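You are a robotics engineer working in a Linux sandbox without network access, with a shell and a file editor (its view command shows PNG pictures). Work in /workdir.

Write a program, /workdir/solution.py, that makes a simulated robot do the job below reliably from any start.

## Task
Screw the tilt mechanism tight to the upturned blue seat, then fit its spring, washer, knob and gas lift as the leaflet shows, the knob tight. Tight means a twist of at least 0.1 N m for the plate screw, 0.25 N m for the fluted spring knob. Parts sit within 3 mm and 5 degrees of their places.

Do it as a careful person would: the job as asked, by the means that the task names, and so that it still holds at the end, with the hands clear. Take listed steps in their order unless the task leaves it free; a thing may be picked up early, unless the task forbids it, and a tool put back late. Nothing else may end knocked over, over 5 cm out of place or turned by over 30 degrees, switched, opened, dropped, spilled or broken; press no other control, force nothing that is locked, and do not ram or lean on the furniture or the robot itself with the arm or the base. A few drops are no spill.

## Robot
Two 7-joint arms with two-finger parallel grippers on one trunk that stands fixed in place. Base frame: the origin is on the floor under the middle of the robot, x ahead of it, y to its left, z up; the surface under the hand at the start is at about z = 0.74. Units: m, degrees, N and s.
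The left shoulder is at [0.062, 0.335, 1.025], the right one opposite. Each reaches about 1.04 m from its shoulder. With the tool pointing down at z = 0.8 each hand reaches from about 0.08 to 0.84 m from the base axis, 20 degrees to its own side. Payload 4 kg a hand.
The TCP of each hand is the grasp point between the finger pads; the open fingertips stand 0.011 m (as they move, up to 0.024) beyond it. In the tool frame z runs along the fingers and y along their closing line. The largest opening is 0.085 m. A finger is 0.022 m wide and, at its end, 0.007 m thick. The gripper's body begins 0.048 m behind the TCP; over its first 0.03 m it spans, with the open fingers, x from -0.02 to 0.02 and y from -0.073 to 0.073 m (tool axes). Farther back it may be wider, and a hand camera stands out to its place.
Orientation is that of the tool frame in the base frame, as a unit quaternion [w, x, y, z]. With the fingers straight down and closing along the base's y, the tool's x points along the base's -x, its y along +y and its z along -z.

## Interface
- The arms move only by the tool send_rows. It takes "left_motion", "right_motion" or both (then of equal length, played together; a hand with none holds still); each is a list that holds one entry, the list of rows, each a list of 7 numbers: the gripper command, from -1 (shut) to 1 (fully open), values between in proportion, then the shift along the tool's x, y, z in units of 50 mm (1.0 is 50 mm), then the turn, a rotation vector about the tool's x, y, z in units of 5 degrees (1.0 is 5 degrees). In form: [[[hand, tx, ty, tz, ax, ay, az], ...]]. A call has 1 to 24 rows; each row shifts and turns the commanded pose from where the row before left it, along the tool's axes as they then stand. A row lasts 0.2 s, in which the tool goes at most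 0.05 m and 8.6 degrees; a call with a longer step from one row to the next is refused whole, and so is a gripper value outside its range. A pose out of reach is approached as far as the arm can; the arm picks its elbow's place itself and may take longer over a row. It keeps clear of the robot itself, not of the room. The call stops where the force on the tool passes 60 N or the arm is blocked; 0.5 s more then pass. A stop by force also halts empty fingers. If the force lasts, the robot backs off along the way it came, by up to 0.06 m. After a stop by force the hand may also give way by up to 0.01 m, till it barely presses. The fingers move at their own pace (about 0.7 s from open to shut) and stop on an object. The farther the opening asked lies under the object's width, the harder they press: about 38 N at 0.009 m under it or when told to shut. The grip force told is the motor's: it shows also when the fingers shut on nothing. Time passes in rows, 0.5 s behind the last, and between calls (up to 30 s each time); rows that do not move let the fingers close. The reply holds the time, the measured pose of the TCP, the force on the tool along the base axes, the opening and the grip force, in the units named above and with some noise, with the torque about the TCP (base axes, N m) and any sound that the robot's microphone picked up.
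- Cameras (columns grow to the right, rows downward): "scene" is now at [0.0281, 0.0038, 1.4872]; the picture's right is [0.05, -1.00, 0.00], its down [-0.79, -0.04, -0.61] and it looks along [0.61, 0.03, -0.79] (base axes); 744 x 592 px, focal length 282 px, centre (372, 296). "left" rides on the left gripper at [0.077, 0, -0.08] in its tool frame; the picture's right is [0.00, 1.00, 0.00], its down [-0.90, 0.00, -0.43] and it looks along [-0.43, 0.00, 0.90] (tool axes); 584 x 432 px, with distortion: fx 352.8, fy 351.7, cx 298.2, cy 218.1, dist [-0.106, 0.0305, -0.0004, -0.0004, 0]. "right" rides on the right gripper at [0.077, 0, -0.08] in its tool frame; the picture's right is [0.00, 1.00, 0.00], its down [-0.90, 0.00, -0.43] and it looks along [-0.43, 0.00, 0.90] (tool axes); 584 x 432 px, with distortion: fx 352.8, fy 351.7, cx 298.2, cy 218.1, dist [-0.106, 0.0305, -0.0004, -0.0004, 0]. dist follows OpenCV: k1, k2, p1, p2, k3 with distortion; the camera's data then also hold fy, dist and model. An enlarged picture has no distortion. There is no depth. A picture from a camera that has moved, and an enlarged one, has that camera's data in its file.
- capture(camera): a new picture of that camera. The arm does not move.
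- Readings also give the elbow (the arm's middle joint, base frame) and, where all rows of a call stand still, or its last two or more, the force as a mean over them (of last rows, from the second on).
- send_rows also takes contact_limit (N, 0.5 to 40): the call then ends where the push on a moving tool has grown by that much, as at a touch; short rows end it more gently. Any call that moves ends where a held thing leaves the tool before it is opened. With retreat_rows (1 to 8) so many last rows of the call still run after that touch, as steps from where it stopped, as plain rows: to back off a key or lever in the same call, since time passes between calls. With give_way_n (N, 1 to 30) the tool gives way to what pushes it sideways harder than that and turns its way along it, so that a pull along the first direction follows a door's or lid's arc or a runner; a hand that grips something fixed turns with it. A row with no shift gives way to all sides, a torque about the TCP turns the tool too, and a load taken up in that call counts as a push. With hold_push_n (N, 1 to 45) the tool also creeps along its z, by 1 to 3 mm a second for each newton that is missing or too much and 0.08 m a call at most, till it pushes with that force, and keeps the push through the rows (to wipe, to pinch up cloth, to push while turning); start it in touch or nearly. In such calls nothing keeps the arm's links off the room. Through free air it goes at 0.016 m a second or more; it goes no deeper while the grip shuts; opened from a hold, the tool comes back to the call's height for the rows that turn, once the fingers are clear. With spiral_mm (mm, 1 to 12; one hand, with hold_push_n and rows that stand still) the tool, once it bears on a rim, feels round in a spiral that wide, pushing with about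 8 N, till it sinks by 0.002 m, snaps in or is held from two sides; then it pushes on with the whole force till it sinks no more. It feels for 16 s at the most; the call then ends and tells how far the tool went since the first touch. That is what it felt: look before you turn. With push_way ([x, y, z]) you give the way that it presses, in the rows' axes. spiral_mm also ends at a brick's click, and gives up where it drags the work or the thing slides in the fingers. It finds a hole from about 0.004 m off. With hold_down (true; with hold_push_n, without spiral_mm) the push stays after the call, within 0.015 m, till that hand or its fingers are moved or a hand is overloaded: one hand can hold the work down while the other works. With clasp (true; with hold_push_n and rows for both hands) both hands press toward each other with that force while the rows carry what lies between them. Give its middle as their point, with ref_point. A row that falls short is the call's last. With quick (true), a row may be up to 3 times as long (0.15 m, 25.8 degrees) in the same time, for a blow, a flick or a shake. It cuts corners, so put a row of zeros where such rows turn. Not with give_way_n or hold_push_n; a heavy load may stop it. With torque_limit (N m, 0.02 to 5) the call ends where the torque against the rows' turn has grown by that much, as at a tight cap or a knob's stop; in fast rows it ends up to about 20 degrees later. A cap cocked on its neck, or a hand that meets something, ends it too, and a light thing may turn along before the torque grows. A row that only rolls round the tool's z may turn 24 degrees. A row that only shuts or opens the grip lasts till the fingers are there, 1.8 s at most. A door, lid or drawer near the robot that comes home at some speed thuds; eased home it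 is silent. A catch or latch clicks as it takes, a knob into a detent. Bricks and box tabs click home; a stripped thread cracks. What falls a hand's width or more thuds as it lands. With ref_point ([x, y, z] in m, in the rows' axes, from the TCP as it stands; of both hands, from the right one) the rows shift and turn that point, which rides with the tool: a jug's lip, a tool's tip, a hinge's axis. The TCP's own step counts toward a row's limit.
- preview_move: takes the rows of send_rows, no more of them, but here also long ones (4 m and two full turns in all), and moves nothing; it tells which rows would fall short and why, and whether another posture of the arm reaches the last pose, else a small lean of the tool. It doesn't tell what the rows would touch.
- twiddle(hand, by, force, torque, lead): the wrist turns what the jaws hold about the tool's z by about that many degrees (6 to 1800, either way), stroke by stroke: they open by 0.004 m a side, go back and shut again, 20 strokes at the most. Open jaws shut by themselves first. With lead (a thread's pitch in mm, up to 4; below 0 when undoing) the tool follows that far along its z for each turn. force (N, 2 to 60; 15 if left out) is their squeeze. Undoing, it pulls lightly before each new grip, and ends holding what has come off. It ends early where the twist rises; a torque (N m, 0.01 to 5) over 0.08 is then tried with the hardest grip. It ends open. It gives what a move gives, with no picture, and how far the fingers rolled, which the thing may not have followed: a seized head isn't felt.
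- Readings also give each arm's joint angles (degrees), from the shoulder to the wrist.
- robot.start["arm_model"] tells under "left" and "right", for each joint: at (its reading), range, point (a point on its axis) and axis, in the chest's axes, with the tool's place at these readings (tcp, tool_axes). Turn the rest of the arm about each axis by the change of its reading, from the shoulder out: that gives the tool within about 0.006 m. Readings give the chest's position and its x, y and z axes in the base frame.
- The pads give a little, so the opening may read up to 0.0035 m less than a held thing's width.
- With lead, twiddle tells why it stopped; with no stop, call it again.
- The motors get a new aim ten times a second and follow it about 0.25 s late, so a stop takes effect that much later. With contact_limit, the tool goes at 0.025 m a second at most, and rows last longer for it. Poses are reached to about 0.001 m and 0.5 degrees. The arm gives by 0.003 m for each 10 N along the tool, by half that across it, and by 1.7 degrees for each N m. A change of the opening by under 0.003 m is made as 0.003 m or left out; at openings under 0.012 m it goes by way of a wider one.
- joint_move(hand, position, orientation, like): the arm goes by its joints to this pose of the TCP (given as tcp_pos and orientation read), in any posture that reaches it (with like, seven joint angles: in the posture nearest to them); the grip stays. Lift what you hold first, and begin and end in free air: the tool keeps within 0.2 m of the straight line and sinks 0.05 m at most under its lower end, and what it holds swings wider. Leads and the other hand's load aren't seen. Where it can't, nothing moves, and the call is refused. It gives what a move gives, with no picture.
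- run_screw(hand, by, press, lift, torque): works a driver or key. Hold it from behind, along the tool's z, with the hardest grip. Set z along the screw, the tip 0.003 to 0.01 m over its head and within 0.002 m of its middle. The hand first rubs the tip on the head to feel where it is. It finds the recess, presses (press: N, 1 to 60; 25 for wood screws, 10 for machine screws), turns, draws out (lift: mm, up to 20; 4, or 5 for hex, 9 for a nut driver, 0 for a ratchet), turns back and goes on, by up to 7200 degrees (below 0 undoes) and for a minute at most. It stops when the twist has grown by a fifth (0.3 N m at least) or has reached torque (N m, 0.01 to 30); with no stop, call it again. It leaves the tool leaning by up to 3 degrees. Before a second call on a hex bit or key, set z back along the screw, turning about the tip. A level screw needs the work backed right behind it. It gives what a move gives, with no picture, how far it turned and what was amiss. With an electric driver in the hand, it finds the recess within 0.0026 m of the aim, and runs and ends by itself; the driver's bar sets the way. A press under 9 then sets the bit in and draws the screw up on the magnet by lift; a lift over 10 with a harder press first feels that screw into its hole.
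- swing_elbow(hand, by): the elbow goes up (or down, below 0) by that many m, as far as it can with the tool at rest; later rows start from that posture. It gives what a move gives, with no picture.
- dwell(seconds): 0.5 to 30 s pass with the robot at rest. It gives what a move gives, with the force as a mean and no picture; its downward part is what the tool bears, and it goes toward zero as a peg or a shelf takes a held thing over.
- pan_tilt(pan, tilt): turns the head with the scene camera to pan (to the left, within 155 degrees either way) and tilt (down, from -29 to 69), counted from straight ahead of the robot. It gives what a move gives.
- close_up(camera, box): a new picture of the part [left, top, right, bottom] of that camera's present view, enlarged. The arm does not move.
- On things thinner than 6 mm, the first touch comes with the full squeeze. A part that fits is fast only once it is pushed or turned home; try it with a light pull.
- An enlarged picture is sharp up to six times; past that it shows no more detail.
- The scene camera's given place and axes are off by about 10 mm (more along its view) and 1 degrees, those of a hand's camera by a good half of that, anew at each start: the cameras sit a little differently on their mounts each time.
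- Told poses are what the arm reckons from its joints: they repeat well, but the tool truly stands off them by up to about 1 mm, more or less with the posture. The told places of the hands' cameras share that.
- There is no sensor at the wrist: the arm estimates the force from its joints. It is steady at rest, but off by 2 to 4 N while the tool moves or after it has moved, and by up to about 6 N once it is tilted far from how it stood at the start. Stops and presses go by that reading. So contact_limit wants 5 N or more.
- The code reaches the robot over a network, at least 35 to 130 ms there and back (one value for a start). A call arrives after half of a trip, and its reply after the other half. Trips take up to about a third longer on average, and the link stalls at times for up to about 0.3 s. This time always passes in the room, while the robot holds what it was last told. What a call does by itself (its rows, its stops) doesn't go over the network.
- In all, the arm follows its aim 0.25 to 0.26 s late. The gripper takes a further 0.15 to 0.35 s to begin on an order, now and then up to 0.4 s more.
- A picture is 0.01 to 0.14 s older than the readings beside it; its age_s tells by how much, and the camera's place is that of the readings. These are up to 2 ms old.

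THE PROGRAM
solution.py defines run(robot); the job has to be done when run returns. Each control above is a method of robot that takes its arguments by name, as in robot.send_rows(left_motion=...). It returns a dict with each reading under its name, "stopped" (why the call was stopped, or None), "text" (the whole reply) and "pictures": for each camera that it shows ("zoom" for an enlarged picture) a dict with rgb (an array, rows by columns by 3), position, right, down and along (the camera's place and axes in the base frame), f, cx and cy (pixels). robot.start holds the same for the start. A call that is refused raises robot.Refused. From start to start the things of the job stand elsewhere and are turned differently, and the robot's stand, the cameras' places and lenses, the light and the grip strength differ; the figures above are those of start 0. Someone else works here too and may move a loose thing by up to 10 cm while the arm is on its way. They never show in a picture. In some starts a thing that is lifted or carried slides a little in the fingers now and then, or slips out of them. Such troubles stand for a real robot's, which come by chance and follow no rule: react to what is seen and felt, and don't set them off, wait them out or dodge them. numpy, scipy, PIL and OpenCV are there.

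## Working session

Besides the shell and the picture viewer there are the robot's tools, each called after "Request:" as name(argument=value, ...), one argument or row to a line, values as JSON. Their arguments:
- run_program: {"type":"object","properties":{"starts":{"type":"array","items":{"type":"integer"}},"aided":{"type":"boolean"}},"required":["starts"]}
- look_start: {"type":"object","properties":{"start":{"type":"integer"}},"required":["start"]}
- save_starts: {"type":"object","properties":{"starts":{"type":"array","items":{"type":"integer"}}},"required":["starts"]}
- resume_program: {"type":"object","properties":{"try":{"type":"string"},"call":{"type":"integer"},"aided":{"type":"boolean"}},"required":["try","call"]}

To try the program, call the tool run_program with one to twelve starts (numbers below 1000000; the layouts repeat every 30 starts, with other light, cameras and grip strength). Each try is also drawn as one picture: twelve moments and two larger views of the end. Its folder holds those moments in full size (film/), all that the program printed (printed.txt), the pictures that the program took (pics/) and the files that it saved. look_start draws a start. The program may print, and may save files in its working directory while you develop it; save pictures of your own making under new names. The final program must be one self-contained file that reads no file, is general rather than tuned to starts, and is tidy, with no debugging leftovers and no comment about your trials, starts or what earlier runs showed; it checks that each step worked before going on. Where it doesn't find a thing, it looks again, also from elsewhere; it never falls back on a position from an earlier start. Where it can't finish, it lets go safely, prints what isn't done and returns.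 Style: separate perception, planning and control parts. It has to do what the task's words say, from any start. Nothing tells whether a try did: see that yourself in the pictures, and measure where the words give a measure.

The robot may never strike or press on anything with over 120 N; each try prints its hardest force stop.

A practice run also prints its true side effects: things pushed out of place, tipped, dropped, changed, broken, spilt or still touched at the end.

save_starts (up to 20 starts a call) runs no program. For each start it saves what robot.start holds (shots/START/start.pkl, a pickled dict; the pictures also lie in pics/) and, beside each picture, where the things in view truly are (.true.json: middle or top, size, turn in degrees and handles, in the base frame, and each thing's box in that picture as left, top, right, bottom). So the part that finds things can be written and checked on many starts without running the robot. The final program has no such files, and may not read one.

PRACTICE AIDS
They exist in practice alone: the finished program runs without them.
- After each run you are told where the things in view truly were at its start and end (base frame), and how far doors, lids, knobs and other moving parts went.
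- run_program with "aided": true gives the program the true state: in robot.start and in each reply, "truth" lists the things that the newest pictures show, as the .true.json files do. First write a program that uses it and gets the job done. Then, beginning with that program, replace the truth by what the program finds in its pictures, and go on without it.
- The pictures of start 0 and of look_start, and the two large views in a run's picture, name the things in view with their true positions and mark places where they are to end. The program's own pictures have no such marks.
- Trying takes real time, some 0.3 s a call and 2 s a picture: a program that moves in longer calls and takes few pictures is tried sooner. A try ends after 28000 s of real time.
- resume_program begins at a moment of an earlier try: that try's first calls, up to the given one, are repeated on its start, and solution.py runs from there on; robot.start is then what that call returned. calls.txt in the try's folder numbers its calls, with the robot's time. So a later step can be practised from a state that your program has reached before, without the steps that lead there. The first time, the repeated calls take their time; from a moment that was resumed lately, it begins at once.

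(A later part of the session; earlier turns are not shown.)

```bash
cd /workdir; cat src/f_job.py
```

```text
# ======================================================================================
# The job
# ======================================================================================

BOARD_TOP, SEAT_TOP = TABLE + 0.009, TABLE + 0.055
# The scores by colour that call for a closer look at once, and for want of anything better.
LIKELY, POSSIBLE = 0.7, 0.35
# For each kind, the least evidence of edges that convinces.
CONVINCING = {SCREW: 0.23, SPRING: 0.45, WASHER: 0.55, KNOB: 0.45}
# Heights in the mechanism's frame at which the feet of the parts come to rest on the stud.
ON_STUD = {SPRING: 0.028, WASHER: 0.0695, KNOB: 0.0835}
SCREW_LOOSE, SCREW_TIGHT, KNOB_TIGHT, LIFT_HOME = -0.012, -0.017, 0.076, 0.028
# A fit that breaks down on a bad picture is a mishap like any other.
MISHAPS = (Failure, ArithmeticError, LookupError, ValueError)


class Job:
    """The steps of the leaflet, each of which checks its own result."""

    def __init__(self, robot):
        self.link, self.world = Link(robot), World()
        self.workers = {side: Worker(Arm(self.link, side, robot.start["arm_model"][side]), self.world)
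                        for side in ("left", "right")}
        self.reaches = {side: worker.reach for side, worker in self.workers.items()}
        self.seat = self.mechanism = self.board = self.driver = self.lift = None
        self.tray = self.bare_seat = None
        self.screws, self.driven, self.tight, self.last_seen = {}, set(), set(), {}

    def use(self, side):
        """That arm's worker, with the other arm out of the way."""
        for other, worker in self.workers.items():
            if other != side:
                worker.park()
        return self.workers[side]

    def nearest(self, point):
        def effort(worker):
            return norm(point - worker.arm.kinematics.shoulder) + 0.1 * worker.parked + worker.holding
        return self.use(min(self.workers.values(), key=effort).arm.side)

    def insist(self, step, *arguments, times=5):
        """Does a step, and does it again after each mishap."""
        for left in reversed(range(times)):
            try:
                return step(*arguments)
            except MISHAPS as failure:
                print(f"Mishap: {failure}.")
                if self.mechanism and self.mechanism.fitted:
                    self.mechanism.sure = False
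                for worker in self.workers.values():
                    worker.recover()
                if not left:
                    raise

    # ---- Getting to know the table ----

    def get_ready(self):
        for worker in self.workers.values():
            calibrated = worker.arm.calibrate()
            worker.arm.jaws(WIDEST)
            worker.park()
            if not (calibrated or worker.arm.calibrate()):
                raise Failure(f"the {worker.arm.side} camera does not show the fingers")

    def look_round(self):
        view = self.link.overview(np.array(lattice((0.42, 0.95), (-0.6, 0.68), (TABLE, 1.0))))
        self.world.things.clear()

        def spot(kind, centre, half_y, yaws=(0,)):
            places = grid(centre, 0.24, half_y, 0.006)
            pose, score = likely_poses([view], kind, places, [turn(UP, yaw) for yaw in yaws])[0]
            if score < 0.35:
                raise Failure(f"the {kind.name} is not to be seen")
            return self.world.add(kind, pose)

        self.seat = spot(SEAT, np.array([0.68, 0.05, SEAT_TOP]), 0.4)
        left, right = (level(self.seat.pose.p + side * 0.4 * Y, BOARD_TOP) for side in (1, -1))
        self.mechanism = spot(MECHANISM, left, 0.24, range(-30, 31, 10))
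        self.lift = spot(GAS_LIFT, left, 0.24)
        self.board = spot(PARTS_BOARD, right, 0.24, (-8, 0, 8))
        self.driver = spot(DRIVER, right - 0.003 * UP, 0.24)

    def locate(self, side, thing, distance, yaw, outline=None, **options):
        """Finds one of the large things from above or in front, and again if it was far off."""
        kind, worker = thing.kind, self.use(side)
        for half, enough in ((0.07, 0.56), (0.07, 0.52), (0.13, 0.48), (0.07, 0.42)):
            views = worker.survey(thing.middle, distance, [(0.05, 0.02), (-0.05, 0.02)], [()],
                                  subject=thing, **options)
            pose, merit = find_level(views, kind, thing.pose, half, yaw, outline)
            if merit > 0.42:
                shift, thing.pose = norm(pose.p - thing.pose.p), pose
                if shift < 0.05 and merit > enough:
                    thing.sure = True
                    return
            else:
                distance += 0.04
        raise Failure(f"the {kind.name} was not found")

    def locate_standing(self, side, thing):
        self.locate(side, thing, 0.28, 10 * (thing.kind is DRIVER),
                    above(thing.kind, HOLDERS[thing.kind] + 0.002), pitches=(40, 30, 20))
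        if thing.pose.p[2] < SEAT_TOP:
            self.world.surround(thing)

    def map_table(self):
        rough = self.seat.pose.p
        self.locate("left", self.seat, 0.35, 10)
        for thing in self.world.things[1:]:
            thing.pose = thing.pose.shifted(self.seat.pose.p - rough)
        self.locate_standing("left", self.lift)
        self.locate("left", self.mechanism, 0.33, 20)
        self.locate_standing("right", self.driver)
        self.locate("right", self.board, 0.3, 15)
        self.world.surround(self.seat)
        self.world.surround(self.mechanism)
        self.tray = self.mechanism.pose

    # ---- The small parts ----

    def loose(self, kind):
        return [thing for thing in self.world.all(kind) if not thing.fitted]

    def examine(self, kind, point, way=1):
        """Looks closely for a small thing near a point and notes it in the world."""
        offsets = way * (0.04 + kind.radius) * np.array([[1, -0.2], [0, 1], [-1, -0.2]])
        for share in (1.0, 0.6, 0.3):
            try:
                views = self.nearest(point).survey(point, 0.13 + 2.5 * kind.radius, share * offsets,
                                                   [(point, kind.radius + 0.018)])
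                break
            except Failure:
                continue
        else:
            return
        views = [view.without(self.world.screens(decoys=False)) for view in views]
        find = functools.partial(find_round, views, kind, ground=self.world.ground,
                                 holes=self.board.pose(RACK_HOLES) if kind is SCREW else ())
        pose, merit = find(point)
        if np.abs(pose(kind.middle) - point).max() > 0.006:
            pose, merit = max((pose, merit), find(pose(kind.middle)), key=lambda result: result[1])
        known = [norm(pose(kind.middle) - thing.middle) for thing in self.world.all(kind)]
        if merit > CONVINCING[kind] and min(known, default=1.0) > 0.005:
            self.world.add(kind, pose).sure = True

    def scan(self, stand, kinds):
        """What may be small things round a place: (score, kind, middle) for each."""
        stand = level(stand, min(self.world.ground(stand), SEAT_TOP))
        tiles = [(stand + offset, 0.056) for offset in lattice((-0.045, 0.045), (-0.06, 0.06), [0])]
        try:
            views = self.nearest(stand).survey(stand + 0.02 * UP, 0.23, [(0, 0.015)], tiles)
        except Failure:
            return []
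        views = [view.without(self.world.screens()) for view in views]
        places = grid(stand, 0.09, 0.12, 0.003)
        places[..., 2] = self.world.ground(places)
        return [(score, kind, pose(kind.middle)) for kind in kinds for pose, score in likely_poses(
            views, kind, places - (kind is SCREW) * 0.007 * UP, [np.eye(3)], 3 * LOOSE_PARTS[kind])]

    def search(self, wanted, near, farthest):
        """Scans the table outward from a point till all that is wanted has been found."""
        stands = grid(near, 0.42, 1.1, 0.14).reshape(-1, 3)
        local = self.seat.pose.inverse()(stands)
        stands = stands[(np.abs(local[:, 0] + 0.04) < 0.2) & (np.abs(local[:, 1] + 0.05) < 0.6)]
        sightings, tried = [], {kind: [] for kind in wanted}

        def missing():
            return [kind for kind, count in wanted.items() if len(self.loose(kind)) < count]

        def follow_up(least):
            for score, kind, point in sorted(sightings, key=lambda s: (-s[1].radius, -s[0])):
                others = joined(*(t.shape for t in self.world.things if t.kind in LOOSE_PARTS))
                if (score > least and kind in missing() and distance(others, point) > 0.004
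                        and all(norm(point - other) > 0.008 for other in tried[kind])):
                    tried[kind].append(point)
                    self.examine(kind, point)

        for stand in sorted(stands[norm(stands - near) < farthest], key=lambda s: norm(s - near)):
            if missing():
                sightings += self.scan(stand, missing())
                follow_up(LIKELY)
        follow_up(POSSIBLE)

    def at_hand(self, kind):
        """The loose things of a kind, looked for anew where they may have moved."""
        for thing in self.loose(kind):
            if not thing.sure:
                self.world.things.remove(thing)
                self.last_seen[kind], before = thing.middle, self.loose(kind)
                self.examine(kind, level(thing.middle, self.world.ground(thing.middle) + kind.width / 2),
                             (-1) ** len(thing.failed))
                if self.loose(kind) == before:
                    self.search({kind: len(before) + 1}, self.last_seen[kind], 0.22)
                for found in self.loose(kind)[len(before):]:
                    found.failed, found.moves = thing.failed, thing.moves
        if not self.loose(kind):
            self.search({kind: 1}, self.last_seen.get(kind, self.board.pose.p), 1.2)
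        if not self.loose(kind):
            raise Failure(f"no {kind.name} was found")
        return self.loose(kind)

    def pick(self, plan):
        """Takes a small thing as planned, after a last look whether it is still there."""
        worker, thing = self.use(plan.side), plan.thing
        worker.spread(max(plan.grip.opening, 0.04))
        worker.travel(plan.take.shifted(0.035 * UP), [plan.take])
        view = worker.arm.look(thing.middle, thing.kind.radius + 0.015)
        pose, merit = find_near([view], thing.kind.outline, thing.pose, [3, 3, 0.5], 0.8)
        if None not in thing.failed and (merit < 0.2 or norm(pose.p - thing.pose.p) > 3.5 * MM):
            thing.sure = False
            thing.failed.append(None)
            raise Failure(f"the {thing.kind.name} is not where it was")
        worker.take(thing, plan.grip, plan.take)
        worker.arm.shift(0.02 * UP, pace=0.25)
        return worker

    def fetch(self, kind, goal, rise):
        """Has one of the arms hold a thing ready for the goal; returns its worker and its plan."""
        for _ in range(8):
            things = self.at_hand(kind)
            in_the_way = [thing for thing in things if norm(thing.middle - goal.p) < 0.035]
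            plan, final = plan_fitting(self.reaches, self.world, in_the_way or things, goal, rise)
            if plan is None:
                for thing in things:
                    thing.sure = False
                    thing.failed.append(None)
                raise Failure(f"no way was found to take the {kind.name}")
            worker = self.pick(plan)
            if final:
                return worker, plan
            worker.set_down(plan.leave)
            plan.thing.failed.clear()
            plan.thing.moves += 1
        raise Failure(f"the {kind.name} does not come to lie well")

    def fit_into(self, worker, tool, mouth, radius, find, depth, enough):
        """Brings the load's foot into, or over, something of the mechanism whose mouth is given."""
        tool = self.mechanism.pose.inverse() @ tool
        for hops in (worker.HOPS[:1], worker.HOPS[:7], worker.HOPS[:7], worker.HOPS):
            self.track()
            self.use(worker.arm.side)
            mechanism = self.mechanism.pose
            hover = (mechanism @ tool).shifted((mouth[2] + 0.014 - (tool @ worker.held).p[2]) * UP)
            views = worker.glimpse(mechanism(mouth), radius, hover, [mechanism @ tool])
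            pose, merit = find(views, mechanism)
            if merit > 0.45:
                self.note_shift(pose.p - mechanism.p)
            elif len(hops) == 1:
                self.mechanism.sure = False
                continue
            target = (pose if merit > 0.35 else mechanism)(mouth)
            worker.check_load()
            goal = worker.tool_for(target - enough * UP)
            if room(worker.obstacles, laden_cloud(worker.grip.width), goal) < 0:
                raise Failure(f"the {worker.load.kind.name} has turned in the fingers")
            worker.travel(worker.tool_for(target + 0.012 * UP), [goal])
            if worker.insert(target, worker.clear_depth(target, enough + 1.5 * MM, depth), enough, hops):
                return
            self.mechanism.sure &= len(hops) == 1
        raise Failure(f"the {worker.load.kind.name} does not go in")

    # ---- The mechanism ----

    def over_holes(self, thing):
        """Views from straight over the two near holes of the seat or the mechanism."""
        worker = self.use("right" if self.workers["left"].load is self.lift else "left")
        return [view.without(joined(*(grown(screw.shape, 4 * MM) for screw in self.screws.values())))
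                for hole in thing.pose(HOLES[2:])
                for view in worker.survey(hole, 0.17, [(0, 0)], [(hole, 0.03)], (-25, -35, -15), thing)]

    def measure(self, thing, *outlines):
        """Measures the seat or the mechanism closely; returns the views."""
        views = self.over_holes(thing)
        pose, merit = find_flat(views, thing.pose, *outlines)
        thing.sure = merit > 0.4
        if not thing.sure:
            raise Failure(f"the {thing.kind.name} is not where it was")
        thing.pose = pose
        return views

    def note_shift(self, offset):
        """Takes note that some part of the work was seen off its place."""
        if norm(offset[:2]) > 3.5 * MM:
            self.world.shift_work(Pose(level(offset, 0)))
            self.mechanism.sure = False

    def track(self):
        """Measures the work anew if it may have slid; only two screws tie the mechanism to the seat."""
        mechanism = self.mechanism
        if mechanism.sure:
            return
        pose, merit = find_flat(self.over_holes(mechanism), mechanism.pose, plate_edges)
        if merit < 0.55:
            views = self.nearest(mechanism.middle).survey(
                mechanism.middle, 0.33, [(0.05, 0.02), (-0.05, 0.02)], [()], subject=mechanism)
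            pose, merit = find_level(views, MECHANISM, mechanism.pose, 0.11, 15, by_colour=False)
        if len(self.screws) < 2 and (merit < 0.42 or norm(pose(HOLES) - mechanism.pose(HOLES)).max() > 0.004):
            mechanism.fitted = False
            raise Failure("the mechanism has slid")
        if merit < 0.35:
            raise Failure("the seat is not where it was")
        self.world.shift_work(pose @ mechanism.pose.inverse())
        mechanism.sure = True

    def carry_mechanism(self, goal):
        """Lifts the mechanism to the goal, or swings it there round a screw that stands in it."""
        worker, mechanism = self.use("left"), self.mechanism
        grip = min(MECHANISM_GRIPS, key=lambda g: g.cost + worker.reach.strain(self.seat.pose @ g.tool))
        take, leave = mechanism.pose @ grip.tool, goal @ grip.tool
        worker.travel(take.shifted(0.09 * UP), [take, leave.shifted(0.03 * UP), leave])
        _, merit = find_near([worker.arm.look()], MECHANISM.outline, mechanism.pose, [4, 4, 0], 1.2)
        if merit < 0.3:
            mechanism.sure = False
            raise Failure("the tilt mechanism is not where it was")
        worker.take(mechanism, grip, take)
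        if self.screws:
            worker.slide(goal, HOLES[min(self.screws)])
        else:
            worker.arm.shift(0.012 * UP, pace=0.15, within=5 * MM)
            worker.set_down(goal @ worker.held.inverse(), HOLES)
        mechanism.pose = Pose(level(mechanism.pose.p, goal.p[2]), turn(UP, mechanism.pose.yaw))

    def seat_under(self, views):
        """Finds the seat with the mechanism on it; tells whether that could be done."""
        pose = self.bare_seat and find_weave(*self.bare_seat, views, self.mechanism.pose)
        self.seat.pose, self.seat.sure = pose or self.seat.pose, bool(pose)
        return self.seat.sure

    def mount_mechanism(self):
        """Sets the mechanism on the seat, again and again till its holes lie over the seat's."""
        mechanism, seat, aim = self.mechanism, self.seat, Pose()
        if not mechanism.sure:
            mechanism.pose = Pose(level(mechanism.pose.p, max(BOARD_TOP, height_at(
                seat.shape, mechanism.pose.p))), turn(UP, mechanism.pose.yaw))
            self.locate("left", mechanism, 0.33, 40)
        for tolerance in (0.8, 0.8, 0.9, 1.0, 1.0, 1.1, 1.2, 1.3, 1.3):
            on_seat = mechanism.pose.p[2] > SEAT_TOP - 0.01
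            if not on_seat:
                if not seat.sure:
                    self.locate("left", seat, 0.35, 10)
                self.bare_seat = self.measure(seat, insert_edges), seat.pose
            views = self.measure(mechanism, plate_edges, all_hole_edges)
            if on_seat and not self.seat_under(views):
                self.carry_mechanism(seat.pose if self.screws else self.tray)
                continue
            miss = seat.pose.inverse() @ mechanism.pose
            worst = norm(miss(HOLES) - HOLES).max()
            if worst < tolerance * MM:
                mechanism.fitted = seat.fitted = True
                return
            if worst < 3 * MM:
                aim = aim @ Pose().toward(miss.inverse(), 0.5)
            self.carry_mechanism(seat.pose @ aim)
        raise Failure("the mechanism's holes do not meet the seat's")

    # ---- The screws ----

    def over_screw(self, index, spread):
        head = self.mechanism.pose(HOLES[index] + 0.008 * UP)
        return self.nearest(head).survey(head, 0.15, [(spread, 0), (-spread, 0)], [(head, 0.027)],
                                         subject=self.screws[index])

    def screw_height(self, views, index):
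        """How high a screw's tip is over the seat (None if unseen) and how far its head is aside."""
        plate, merit = find_hole(views, self.mechanism.pose, HOLES[index], empty=False)
        if merit < 0.35:
            plate = self.mechanism.pose
            self.mechanism.sure &= len(self.screws) == len(HOLES)
        feet = [pose(HOLES[index] + SCREW_LOOSE * UP) for pose in (plate, self.mechanism.pose)]
        pose, merit = find_near(views, head_edges, Pose(feet[0]), [8, 8, 9], 0.9)
        askew = min(norm((pose.p - foot)[:2]) for foot in feet)
        if askew > 2.8 * MM or norm((pose.p - feet[1])[:2]) > 3.5 * MM:
            self.note_shift(plate.p - self.mechanism.pose.p)
        if merit < 0.5 or askew > 6 * MM:
            self.mechanism.sure = False
            return None, askew
        self.screws[index].pose = pose
        return pose.p[2] - plate.p[2], askew

    def screw_stands(self, index):
        """Whether the screw stands on its thread; one that is not in its hole is a loose part again."""
        screw, unseen = self.screws[index], 0
        for spread in (0.035, 0.025, 0.045, 0.035):
            self.track()
            height, askew = self.screw_height(self.over_screw(index, spread), index)
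            screw.fitted = height is not None and height < SCREW_LOOSE + 0.006
            unseen += not screw.fitted
            if unseen == 2:
                break
            if screw.fitted and self.mechanism.sure:
                sunk = index not in self.driven and height < SCREW_LOOSE - 0.003
                if askew < 2.8 * MM and not sunk:
                    break
                foot = self.mechanism.pose(HOLES[index] + (SCREW_TIGHT if sunk else height) * UP)
                self.nearest(foot).reseat(screw, foot, sunk * (SCREW_LOOSE - SCREW_TIGHT + MM))
        if not screw.fitted:
            self.screws.pop(index).sure = False
        return screw.fitted

    def place_screw(self, index):
        if not self.mechanism.fitted:
            self.mount_mechanism()
        self.track()
        if index not in self.screws:
            hole = HOLES[index]
            worker, plan = self.fetch(SCREW, Pose(self.mechanism.pose(hole - 0.006 * UP)), 0.024)
            bore = level(self.mechanism.pose.inverse()(self.seat.pose(hole)), PLATE_THICKNESS)
            self.fit_into(worker, plan.leave, bore, 0.005, functools.partial(find_hole, hole=hole),
                          0.014, 0.0055)
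            worker.release()
            self.screws[index], plan.thing.fitted = plan.thing, True
            plan.thing.pose = Pose(self.mechanism.pose(hole + SCREW_LOOSE * UP))
        if not self.screw_stands(index):
            raise Failure("the screw does not stand in its hole")

    def take_standing(self, side, thing, grip, turns):
        """Has an arm hold the driver or the gas lift, drawn out of its holder from the side."""
        worker = self.use(side)
        if worker.holding:
            return worker
        self.locate_standing(side, thing)
        poses = [thing.pose @ Pose(R=turn(UP, a)) for a in turns]
        tool = plan_turn(worker.reach, self.world.obstacles(thing), grip, poses, 0.08)
        worker.spread(grip.opening)
        worker.travel(tool.shifted(-0.07 * unit(level(tool.axis, 0))), [tool, tool.shifted(0.1 * UP)])
        outline = above(thing.kind, 0.066)
        _, merit = find_near([worker.arm.look()], outline, thing.pose, [5, 5, 0.5], 1.5)
        if merit < 0.42:
            raise Failure(f"the {thing.kind.name} is not where it was")
        worker.take(thing, grip, tool)
        worker.arm.shift(0.08 * UP, pace=0.25, within=5 * MM)
        return worker

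    def drive_screw(self, index):
        screw, clicked = self.screws[index], False
        for hop in [0 * UP] * 3 + Worker.HOPS[1:7]:
            self.track()
            worker = self.take_standing("right", self.driver, DRIVER_GRIP, [0])
            head = screw.pose(SCREW.length * UP)
            tool = worker.side_for(head, head, 0.008)
            hover = tool.shifted(0.016 * UP)
            height, _ = self.screw_height(worker.glimpse(head, 0.008, hover, [tool]), index)
            if height is None:
                if not self.screw_stands(index):
                    return
                height = screw.pose.p[2] - self.mechanism.pose.p[2]
                self.use("right").travel(hover, [tool])
            if clicked and height < SCREW_TIGHT + 2.2 * MM:
                return self.tight.add(index)
            worker.check_load()
            self.driven.add(index)
            clicked = worker.drive(screw.pose(SCREW.length * UP) + 0.7 * hop)
        raise Failure("the driver does not tighten the screw")

    def return_driver(self):
        if self.workers["right"].holding:
            self.use("right").put_back()

    def fasten_mechanism(self):
        for _ in range(3):
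            for index in (3, 0, 1, 2):
                if index not in self.screws:
                    self.insist(self.place_screw, index, times=8)
            for index in (0, 3, 1, 2):
                if index not in self.tight:
                    self.insist(self.drive_screw, index, times=3)
            self.insist(self.return_driver, times=3)
            if len(self.tight) == len(HOLES):
                return
        raise Failure("the screws do not stay in their holes")

    # ---- Spring, washer, knob and gas lift ----

    def proud(self, thing, foot):
        """By how much a part on the mechanism is seen to stand higher than it should."""
        kind, goal = thing.kind, Pose(self.mechanism.pose(foot))
        middle = goal(kind.middle)
        views = self.nearest(middle).survey(middle, 0.15 + 1.5 * kind.radius, [(0.05, 0), (-0.05, 0)],
                                            [(middle, kind.radius + 0.02)], (15, 30, 0, 40, -15), thing)
        pose, merit = find_near(views, kind.outline, goal, [7, 7, 12], 1.2)
        thing.sure = merit > 0.35
        thing.pose = pose if thing.sure else goal
        return pose.p[2] - goal.p[2] if thing.sure else np.inf

    def put_on_stud(self, kind):
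        self.track()
        foot = level(STUD_TOP, ON_STUD[kind])
        depth = STUD_TOP[2] - foot[2]
        worker, plan = self.fetch(kind, Pose(self.mechanism.pose(foot)), depth + 0.014)
        self.fit_into(worker, plan.leave, STUD_TOP, 0.004, find_stud, depth + 0.004, depth - 0.005)
        worker.release()
        if self.proud(plan.thing, foot) > 0.004:
            raise Failure(f"the {kind.name} has not gone down the stud")
        plan.thing.fitted = True

    def tighten_knob(self):
        self.track()
        knob = self.world.all(KNOB)[0]
        for _ in range(4):
            side, grip, stroke = plan_stroke(self.reaches, self.world.obstacles(knob), knob.pose.p)
            travel = knob.pose.p[2] - self.mechanism.pose.p[2] - KNOB_TIGHT
            firm = self.use(side).wind(grip, stroke, max(travel, 0))
            if self.proud(knob, level(STUD_TOP, KNOB_TIGHT)) < 2.5 * MM and firm:
                return
        raise Failure("the knob does not come tight")

    def fit_lift(self):
        self.track()
        worker = self.take_standing("left", self.lift, LIFT_GRIP, range(-45, 46, 15))
        foot = level(SOCKET_TOP, LIFT_HOME)
        tool = worker.side_for(self.mechanism.pose(foot), self.mechanism.pose(SOCKET_TOP), 0.016)
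        self.fit_into(worker, tool, SOCKET_TOP, 0.016, find_socket, 0.033, 0.022)
        worker.arm.press(25, 2)
        worker.release()
        if self.proud(self.lift, foot) > 0.006:
            raise Failure("the gas lift has not gone home")
        self.lift.fitted = True

    def steps(self):
        insist = self.insist
        return [
            ("finding the parts", lambda: [insist(step, times=3) for step in (
                self.get_ready, self.look_round, self.map_table)]),
            ("putting the mechanism on the seat", lambda: insist(self.mount_mechanism)),
            ("finding the small parts", lambda: insist(self.search, LOOSE_PARTS, self.board.pose.p, 0.3)),
            ("screwing the mechanism tight", self.fasten_mechanism),
            ("fitting the spring", lambda: insist(self.put_on_stud, SPRING)),
            ("fitting the washer", lambda: insist(self.put_on_stud, WASHER)),
            ("fitting the knob", lambda: insist(self.put_on_stud, KNOB)),
            ("tightening the knob", lambda: insist(self.tighten_knob, times=3)),
            ("fitting the gas lift", lambda: insist(self.fit_lift))]

    def stand_clear(self):
        for worker in self.workers.values():
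            actions = [worker.recover, worker.let_go, worker.park]
            if worker.tall_load:
                actions.insert(1, worker.put_back)
            for action in actions:
                try:
                    action()
                except MISHAPS as failure:
                    print(f"While drawing back: {failure}.")


def run(robot):
    job = Job(robot)
    steps = job.steps()
    try:
        while steps:
            steps[0][1]()
            print(f"Done: {steps.pop(0)[0]}.")
    except MISHAPS as failure:
        print(f"Gave up: {failure}. Not done: {'; '.join(name for name, _ in steps)}.")
    finally:
        job.stand_clear()
```

```bash
cd /workdir; cat src/e_worker.py src/d_control.py
```

```text
class Worker:
    """An arm that knows the world: it travels, looks at things, takes them and puts them down."""

    HOPS = [radius * MM * heading(a) for radius, step in ((0, 360), (1.7, 60), (3.2, 30))
            for a in range(0, 360, step)]

    def __init__(self, arm, world):
        self.arm, self.world = arm, world
        self.reach = Reach(arm.kinematics)
        self.load = self.grip = self.held = self.source = self.home = None
        self.parked = False

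    @property
    def obstacles(self):
        return self.world.obstacles(self.load)

    @property
    def cloud(self):
        return laden_cloud(self.arm.opening, self.load and self.load.kind, self.held)

    @property
    def tall_load(self):
        return self.holding and self.load.kind in HOLDERS

    @property
    def holding(self):
        return (self.load is not None
                and abs(self.arm.opening - self.grip.width) < 4.2 * MM + 0.08 * self.grip.width)

    # ---- Travelling ----

    def travel(self, goal, then=()):
        """Goes round all obstacles to the goal, in a posture that suits the poses to follow."""
        self.parked = False
        if self._go(goal, then):
            return
        for height, poses in itertools.product((1.19, 1.11)[not self.tall_load:], (then, then[:1], ())):
            high = self.reach.transit(goal, height)
            for route in routes(self.obstacles, self.cloud, high, goal):
                postures = self.reach.postures_for([high, *route, *poses], self.arm.posture)
                if postures:
                    self._rise(height)
                    if self._swing(high, postures) and self._go(goal, (), strict=False):
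                        return
        raise Failure(f"the {self.arm.side} arm finds no way")

    def _go(self, goal, then, strict=True):
        arm, pace = self.arm, 0.6 if self.load else 0.85
        for route in routes(self.obstacles, self.cloud, arm.pose, goal):
            easy = not strict or self.reach.follows(arm.posture, [arm.pose, *route, *then])
            if easy and arm.can_follow(route) and (not then or arm.can_follow([*route, *then])):
                for leg in (route[:1], route[1:-1], route[-1:]):
                    if any(np.array(arm.pose.gap(leg[-1])) > (MM, 0.5)):
                        arm.move(*leg, pace=pace)
                return True
        return False

    def _rise(self, height):
        pose = self.arm.pose
        goals = [self.reach.transit(pose, height), Pose(level(pose.p, height), pose.R)]
        if not self.tall_load:
            goals.append(self.reach.transit(straightened(pose), height))
        if pose.p[2] > height - 0.02 or any(self._go(goal, (), strict=False) for goal in goals):
            return
        for _ in range(3):
            pose = self.arm.pose
            self.arm.send(self.arm.rows([Pose(level(pose.p, height), pose.R)], 0.5), contact_limit=20)
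        if self.arm.pose.p[2] < 1.03:
            raise Failure(f"the {self.arm.side} arm cannot rise")

    def _swing(self, pose, postures):
        """Takes up one of the postures, in small steps if need be; tells whether it did."""
        if any(self.arm.swing_to(pose, posture) for posture in postures):
            return True
        for posture in postures:
            halts = self.reach.halts(self.arm.posture[0], posture)
            if (self._clear([self.arm.pose, *(halt for halt, _ in halts)], 0.028)
                    and all(self.arm.swing_to(*halt) for halt in halts)):
                return True
        return False

    def _clear(self, poses, gap):
        obstacles, cloud = self.obstacles, self.cloud
        return all(room(obstacles, cloud, pose) > gap for pose in between(poses, 0.01, 8))

    def spread(self, opening):
        """Sets the empty jaws, rising first where they lack the room for it."""
        pose, before = self.arm.pose, self.arm.opening
        if abs(opening - before) < 3 * MM:
            return
        clouds = [laden_cloud(width) for width in np.linspace(before, opening, 5)[1:]]
        for rise in np.arange(0, 0.3, 0.02) if opening > before else [0]:
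            if all(room(self.obstacles, cloud, pose.shifted(rise * UP)) > 0.012 for cloud in clouds):
                break
        if rise:
            self.travel(pose.shifted(rise * UP))
        self.arm.jaws(opening)

    def park(self):
        """Goes out of the other arm's way; a tall load stays upright."""
        if not self.parked:
            side = np.sign(self.arm.kinematics.shoulder[1])
            self.travel(Pose([0.64, 0.52 * side, 1.16], tool_axes(-10 * side, 45)) if self.tall_load
                        else Pose([0.40, 0.47 * side, 1.14], tool_axes(180, -10)))
            self.parked = True

    # ---- Looking ----

    def survey(self, point, distance, offsets, shots, pitches=(-25, -10, -40, 5), subject=None):
        """Views from a few stands round a point; shots lists the (point, half) to take at each."""
        if not self.load:
            self.spread(WIDEST)
        poses = self.reach.stands(self.obstacles, self.world.obstacles(self.load, subject), self.cloud,
                                  self.arm.mount, point, 0.025 if subject else 0.01, distance, offsets, pitches)
        self.travel(poses[0], poses[1:])
        return self._shoot(poses, shots)

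    def _shoot(self, poses, shots):
        views = []
        for pose in poses:
            if not self._clear([self.arm.pose, pose], 3 * MM):
                self.travel(pose)
            elif self.arm.pose.gap(pose)[0] > 2 * MM:
                self.arm.move(pose, pace=0.6)
            views += [self.arm.look(*shot) for shot in shots]
        return views

    def _glimpses(self, point, radius, tool):
        carried = joined(*finger_shapes(self.arm.opening), self._burden)
        points = point + np.array(circle(radius, 1.5 * MM, 6))
        return self.reach.glimpses(self.obstacles, self.cloud, self.arm.mount, carried, points, tool)

    @property
    def _burden(self):
        return moved(grown(self.load.kind.shape, MM), self.held)

    def glimpse(self, point, radius, tool, then=()):
        """Two views of a place from near a tool pose, with the fingers and their load left out."""
        poses = self._glimpses(point, radius, tool)
        self.travel([*poses, tool][0], [*poses[1:], tool, *then])
        views = self._shoot(poses, [(point, radius + 0.022)])
        return [view.without(moved(self._burden, pose)) for view, pose in zip(views, poses)]

    def side_for(self, foot, mouth, radius):
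        """The tool pose that has the load's foot at a place, from a side that shows the mouth."""
        rise = (mouth[2] + 0.016 - foot[2]) * UP

        def direct(tool):
            return any(self.reach.follows(self.arm.posture, [self.arm.pose, *route, tool])
                       for route in routes(self.obstacles, self.cloud, self.arm.pose, tool.shifted(rise)))

        return plan_turn(self.reach, self.obstacles, self.grip, turned_round(Pose(foot)), rise[2] + 0.012,
                         [lambda tool: self._glimpses(mouth, radius, tool.shifted(rise)), direct])

    def check_load(self):
        """Looks how the load now sits in the fingers."""
        kind, tool = self.load.kind, self.arm.pose
        if not self.holding:
            raise Failure(f"the {kind.name} has left the fingers")
        pose = tool @ self.held
        middle = level([0, 0], min(self.grip.pivot[2], kind.length) / 2)
        view = self.arm.look(pose(middle), middle[2] + kind.width / 2 + 0.008)
        pose, merit = find_held(view, kind, pose, self.grip.pivot)
        if merit > 0.2:
            self.held = tool.inverse() @ pose

    # ---- Taking and leaving ----

    def take(self, thing, grip, tool):
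        """Closes in from where the hand stands, and grips."""
        arm = self.arm
        thing.sure = False
        thing.failed.append(grip)
        self.grip = grip
        arm.jaws(grip.opening)
        way = tool.p - arm.pose.p
        if norm(way) > 0.03:
            arm.move(tool.shifted(-0.025 * unit(way)), pace=0.4)
        arm.move(tool.shifted(-0.012 * unit(way)), pace=0.3, within=0.5 * MM)
        if arm.feel(tool.p - arm.pose.p, 9, 0.02) and arm.pose.gap(tool)[0] > 3 * MM:
            raise Failure(f"something is in the way of the fingers at the {thing.kind.name}")
        arm.jaws(max(grip.width - 0.014, 0))
        self.load, self.source, self.home = thing, arm.pose, (tool @ grip.tool.inverse()).p
        self.held = Pose(arm.pose.inverse()(tool.p) * [1, 0, 1]) @ grip.tool.inverse()
        if not self.holding:
            raise Failure(f"the {thing.kind.name} was missed")

    def tool_for(self, foot):
        """The tool pose near the present one that has the load upright with its foot there."""
        return Pose(foot, (self.arm.pose @ self.held).levelled().R) @ self.held.inverse()

    @property
    def foot(self):
        return (self.arm.pose @ self.held).p

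    def lower(self, z, speed=0.012):
        """Lowers the load's foot to a height, or till it rests; returns the height reached."""
        for limit, share in ((5.0, 1.0), (6.0, 0.5)):
            way = (z - self.foot[2]) * UP
            if way[2] > -MM or not self.arm.feel(way, limit, share * speed):
                break
        if not self.holding:
            raise Failure(f"the {self.load.kind.name} has left the fingers")
        return self.foot[2]

    def insert(self, mouth, depth, enough, hops, speed=0.008):
        """Taps for a way in round the mouth; tells whether the foot went in far enough."""
        clear, tapped = mouth[2] + 2.5 * MM, mouth[2] - min(depth, 0.008)
        for hop in hops:
            if self.foot[2] < clear - MM:
                self.arm.shift((clear - self.foot[2]) * UP, pace=0.2)
            self.arm.move(self.tool_for(level(mouth + hop, clear)), pace=0.25, within=0.6 * MM)
            self.arm.feel((tapped - self.foot[2]) * UP, 5.0, 0.004)
            if self.foot[2] > mouth[2] + 1.2 * MM:
                self.arm.feel((tapped - self.foot[2]) * UP, 5.0, 0.004)
            if self.foot[2] < mouth[2] - 0.005 and self.lower(mouth[2] - depth, speed) < mouth[2] - enough:
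                return True
            clear = np.clip(self.foot[2] + 2.0 * MM, clear, mouth[2] + 0.006)
        self.arm.shift((mouth[2] + 0.012 - self.foot[2]) * UP, pace=0.2)
        return False

    def clear_depth(self, mouth, least, most):
        """How deep under the mouth the load's foot may go before the hand meets anything."""
        cloud, tool = laden_cloud(self.grip.opening), self.tool_for(mouth)
        depths = np.arange(least, most + 0.25 * MM, 0.5 * MM)
        blocked = [room(self.obstacles, cloud, tool.shifted(-z * UP)) < 1.6 * MM for z in depths[1:]]
        return depths[(blocked + [True]).index(True)]

    def reseat(self, screw, foot, rise):
        """Centres a screw's head over its foot between the jaws, and draws it up by a rise, if any."""
        grip = Grip([0, 0, 23.9 if rise else 21.6], tool_axes(0, 0), 3.0, 11, play=17)
        poses = [Pose(foot, turn(UP, bearing(screw.pose.p - foot) + a))
                 for a in (90, -90, 65, -65, 115, -115, 0, 180)]
        tool = plan_turn(self.reach, self.world.obstacles(screw), grip, poses, 0.035)
        self.spread(grip.opening)
        self.travel(tool.shifted(0.03 * UP), [tool])
        self.grip = grip
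        self.arm.move(tool.shifted(0.008 * UP), pace=0.3, within=0.5 * MM)
        self.arm.feel(tool.p - self.arm.pose.p, 7, 0.005)
        self.arm.jaws(0 if rise else grip.width + 2.5 * MM)
        if rise:
            self.arm.feel(rise * UP, 7, 0.004)
        self.release()

    def drive(self, head):
        """Presses the driver's bit into a screw's head; tells whether the clutch has clicked."""
        arm = self.arm
        self.travel(self.tool_for(head + 0.012 * UP))
        arm.move(self.tool_for(head + 0.003 * UP), pace=0.25, within=0.5 * MM)
        arm.feel(-0.007 * UP, 5, 0.006)
        heights, clicked = [self.foot[2]], False
        while not clicked and (len(heights) < 4 or heights[-4] - heights[-1] > 0.6 * MM):
            clicked = "click" in arm.press(15, 2)["text"]
            heights.append(self.foot[2])
        eased = arm.pose.turned(turn(UP, 4), self.foot).shifted(0.006 * UP)
        clicked |= "click" in arm.send(arm.rows([eased], 0.2))["text"]
        arm.shift(0.02 * UP, pace=0.2, within=0.012)
        return clicked

    def wind(self, grip, stroke, travel):
        """Turns the knob stroke by stroke, following it down; tells whether it came to a firm stop."""
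        arm, turned, stops = self.arm, 0.0, 0
        self.spread(grip.opening)
        self.travel(stroke[0].shifted(0.04 * UP), stroke)
        self.grip = grip
        while stops < 2 and turned < (travel / KNOB_PITCH + 2) * 360:
            poses = [tool.shifted(-min(turned / 360 * KNOB_PITCH, travel) * UP) for tool in stroke]
            arm.move(poses[0], pace=0.4, within=MM)
            if abs(arm.jaws(grip.width - 0.009) - grip.width) > 0.006:
                break
            stopped = arm.send(arm.rows(poses[1:], 0.15 if stops else 0.7), torque_limit=0.5)["stopped"]
            gained = -twist(poses[0], arm.pose) % 360 if stopped else 30 * (len(poses) - 1)
            turned += gained
            stops = (stops + 1 if gained < 25 else 1) if stopped else 0
            arm.jaws(grip.opening)
            arm.move(*poses[int(gained // 30)::-1], pace=1.0)
        self.release()
        return stops == 2

    def release(self):
        """Opens the jaws and draws the hand off."""
        if self.load:
            self.load.pose = self.arm.pose @ self.held
        self.load = None
        self.arm.jaws(self.grip.opening)
        tall = self.grip in (DRIVER_GRIP, LIFT_GRIP)
        away = -0.07 * unit(level(self.arm.pose.axis, 0)) + 0.02 * UP if tall else 0.035 * UP
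        self.arm.shift(away, pace=0.35, within=5 * MM)

    def set_down(self, tool, marks=None):
        """Carries the load to a tool pose, lowers it till it rests, and lets go.

        With marks, points of the load, it is lifted and lowered till they are in their places.
        """
        goal = tool @ self.held
        self.travel(tool.shifted(0.012 * UP), [tool])
        for rise in [0.012] if marks is None else [0.004] * 8:
            self.arm.move(tool.shifted(rise * UP), pace=0.3, within=0.4 * MM)
            self.lower(goal.p[2] - 0.003, 1.5 * rise)
            if marks is not None:
                misses = ((self.arm.pose @ self.held)(marks) - goal(marks)) * [1, 1, 0]
                if norm(misses).max() < 0.5 * MM:
                    break
                tool = tool.shifted(-0.5 * misses.mean(0))
        self.release()

    def slide(self, goal, pivot):
        """Slides the load to the goal while it turns about one of its points, and lets go."""
        start = self.arm.pose @ self.held @ Pose(pivot)
        end = Pose(level(goal(pivot), start.p[2]), goal.R)
        tool = start.inverse() @ self.arm.pose
        self.arm.move(*(pose @ tool for pose in list(between([start, end], 0.01, 3))[1:]),
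                      pace=0.15, within=0.5 * MM, contact_limit=20)
        self.release()

    def put_back(self):
        """Returns the driver or the gas lift to its holder."""
        kind, depth = self.load.kind, HOLDERS[self.load.kind]
        self.travel(self.source.shifted((depth + 0.021) * UP), [self.source])
        self.check_load()
        if not self.insert(self.home + depth * UP, depth + 0.003, depth - 0.009, self.HOPS):
            raise Failure(f"the {kind.name} does not go back into its holder")
        self.release()

    def let_go(self):
        """Lowers whatever is held till it rests, and draws the hand off."""
        if self.holding:
            tool = self.arm.pose
            if self.foot[2] > 0.95:
                over_source = Pose(level(self.source.p, tool.p[2]), tool.R)
                self.arm.send(self.arm.rows([over_source], 0.5), contact_limit=15)
            self.lower(TABLE, 0.025)
        if self.load or self.grip and room(self.world.obstacles(), self.cloud, self.arm.pose) < 0.01:
            self.release()

    def recover(self):
        """After a mishap: a tall thing stays in the hand, any other goes back where it lay."""
        try:
            if self.holding:
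                self.arm.shift(0.02 * UP, pace=0.3, within=5 * MM)
            if self.holding and not self.tall_load:
                self.set_down(self.source)
        except Failure as failure:
            print(f"While drawing back: {failure}.")
        if not self.tall_load:
            self.let_go()


# ======================================================================================
# Control
# ======================================================================================

ROW_SHIFT, ROW_TURN, MOST_ROWS = 0.05, 5.0, 24
HAND_PICTURE = dict(f=352.0, centre=np.array([298.0, 218.0]), size=np.array([584, 432]))


class Link:
    """The robot together with its newest readings."""

    def __init__(self, robot):
        self.robot = robot
        self.readings = robot.start

    def call(self, control, **arguments):
        try:
            reply = getattr(self.robot, control)(**arguments)
        except self.robot.Refused as refusal:
            raise Failure(f"{control} was refused: {refusal}") from refusal
        if "left_tcp_pos" in reply:
            self.readings = reply
        return reply

    def close_up(self, camera, box):
        return self.call("close_up", camera=camera, box=[int(v) for v in box])["pictures"]["zoom"]

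    def overview(self, corners):
        """The scene camera's view of the space between the corners."""
        picture = self.call("capture", camera="scene")["pictures"]["scene"]
        view = View(picture, camera_pose(picture))
        uv = view.project(corners).clip(0, view.size)
        picture = self.close_up("scene", np.r_[uv.min(0), uv.max(0)])
        return View(picture, camera_pose(picture))


class Arm:
    """One arm with its jaws and its camera."""

    def __init__(self, link, side, model):
        self.link, self.side = link, side
        chest = Pose(link.readings["chest position"], np.array(link.readings["chest axes"]).T)
        self.kinematics = Kinematics(model, chest)
        self.asked = self.opening
        self.mount = MOUNT

    def read(self, name):
        return np.array(self.link.readings[f"{self.side}_{name}"], float)

    @property
    def pose(self):
        axes = Rotation.from_quat(np.roll(self.read("orientation"), -1)).as_matrix()
        return Pose(self.read("tcp_pos"), axes)

    @property
    def posture(self):
        return np.radians(self.read("joint angles"))[None]

    @property
    def opening(self):
        return float(self.read("opening"))

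    @property
    def force(self):
        return self.read("contact_force")

    # ---- Moving ----

    def row(self, step=Pose()):
        jaws = float(np.clip(2 * self.asked / WIDEST - 1, -1, 1))
        return [jaws, *(step.p / ROW_SHIFT).tolist(),
                *(np.degrees(rotvec(step.R)) / ROW_TURN).tolist()]

    def rows(self, poses, pace):
        """Rows along straight lines through the poses, at a share of the top speed."""
        rows, start = [], self.pose
        for goal in poses:
            distance, degrees = start.gap(goal)
            count = int(max(distance / 0.048, degrees / 8.2) / pace) + 1
            marks = [start.toward(goal, k / count) for k in range(count + 1)]
            rows += [self.row(a.inverse() @ b) for a, b in zip(marks, marks[1:])]
            start = goal
        return rows

    def send(self, rows, **options):
        for first in range(0, len(rows), MOST_ROWS):
            motion = {f"{self.side}_motion": [rows[first:first + MOST_ROWS]]}
            reply = self.link.call("send_rows", **motion, **options)
            if reply["stopped"]:
                break
        return reply

    def move(self, *poses, pace=0.8, within=2 * MM, **options):
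        """Goes through the poses and ends at rest on the last."""
        borne = self.force[2]
        for _ in range(3):
            stop = self.send(self.rows(poses, pace) + [self.row()], **options)["stopped"]
            if stop:
                raise Failure(f"the {self.side} arm was stopped: {stop}")
            poses = poses[-1:]
            distance, degrees = self.pose.gap(poses[0])
            if distance < within and degrees < max(0.5, within / MM):
                return
            resting = self.force[2] - borne > 9 and self.pose.p[2] > poses[0].p[2] + MM
            if distance > 0.03 or degrees > 10 or resting:
                break
        if distance > max(within, 2 * MM) or degrees > 2:
            raise Failure(f"the {self.side} arm fell short by {distance / MM:.0f} mm")

    def can_follow(self, poses):
        """Whether the robot itself finds straight moves through the poses within reach."""
        marks = [self.pose, *poses][:MOST_ROWS + 1]
        rows = [self.row(a.inverse() @ b) for a, b in zip(marks, marks[1:])]
        try:
            reply = self.link.call("preview_move", **{f"{self.side}_motion": [rows]})
        except Failure:
            return False
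        return "would fall short" not in str(reply)

    def shift(self, offset, **options):
        self.move(self.pose.shifted(offset), **options)

    def feel(self, offset, limit=6.0, speed=0.01):
        """Creeps by the offset; tells whether a touch ended it."""
        rows = self.rows([self.pose.shifted(offset)], speed * 0.2 / 0.048)
        return bool(self.send(rows, contact_limit=limit)["stopped"])

    def press(self, force, seconds, way=-UP, **options):
        """Pushes with that force along a way given in base axes."""
        return self.send([self.row()] * max(1, round(seconds / 0.2)), hold_push_n=force,
                         push_way=(self.pose.R.T @ way).tolist(), **options)

    def jaws(self, opening):
        self.asked = float(np.clip(opening, 0.0, WIDEST))
        self.send([self.row()])
        return self.opening

    def swing_to(self, pose, posture):
        """Changes the arm's posture; tells whether the robot found a way to do so."""
        quaternion = np.roll(Rotation.from_matrix(pose.R).as_quat(), 1)
        try:
            reply = self.link.call("joint_move", hand=self.side, position=pose.p.tolist(),
                                   orientation=quaternion.tolist(), like=np.degrees(posture).tolist())
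        except Failure:
            return False
        if reply["stopped"]:
            raise Failure(f"the {self.side} arm was stopped: {reply['stopped']}")
        return True

    # ---- Looking ----

    def calibrate(self):
        """Finds where the camera sits from pictures of the pads at known openings."""
        pictures, openings = [], []
        for opening, box in PAD_PICTURES:
            if abs(opening - self.opening) > 2 * MM:
                self.jaws(opening)
            pictures.append(self.link.close_up(self.side, box))
            openings.append(self.opening)
        mount, share = find_mount(pictures, openings)
        if share > 0.55:
            self.mount = mount
        return share > 0.55

    def look(self, point=None, half=0.05):
        """A view of the surroundings of the point, or all that the camera sees."""
        size = HAND_PICTURE["size"]
        middle, reach = size / 2, size / 2
        if point is not None:
            local = (self.pose @ self.mount).inverse()(point)
            scale = HAND_PICTURE["f"] / max(local[2], 0.03)
            reach = size / 2 * np.clip(2 * scale * half / size[1], 1 / 6, 1)
            middle = np.clip(HAND_PICTURE["centre"] + scale * local[:2], reach, size - reach)
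        picture = self.link.close_up(self.side, np.r_[middle - reach, middle + reach].round())
        tool = Pose(self.pose.p, camera_pose(picture).R @ MOUNT.R.T)
        fingers = grown(joined(*finger_shapes(self.opening)), 0.5 * MM)
        return View(picture, tool @ self.mount).without(moved(fingers, tool))
```

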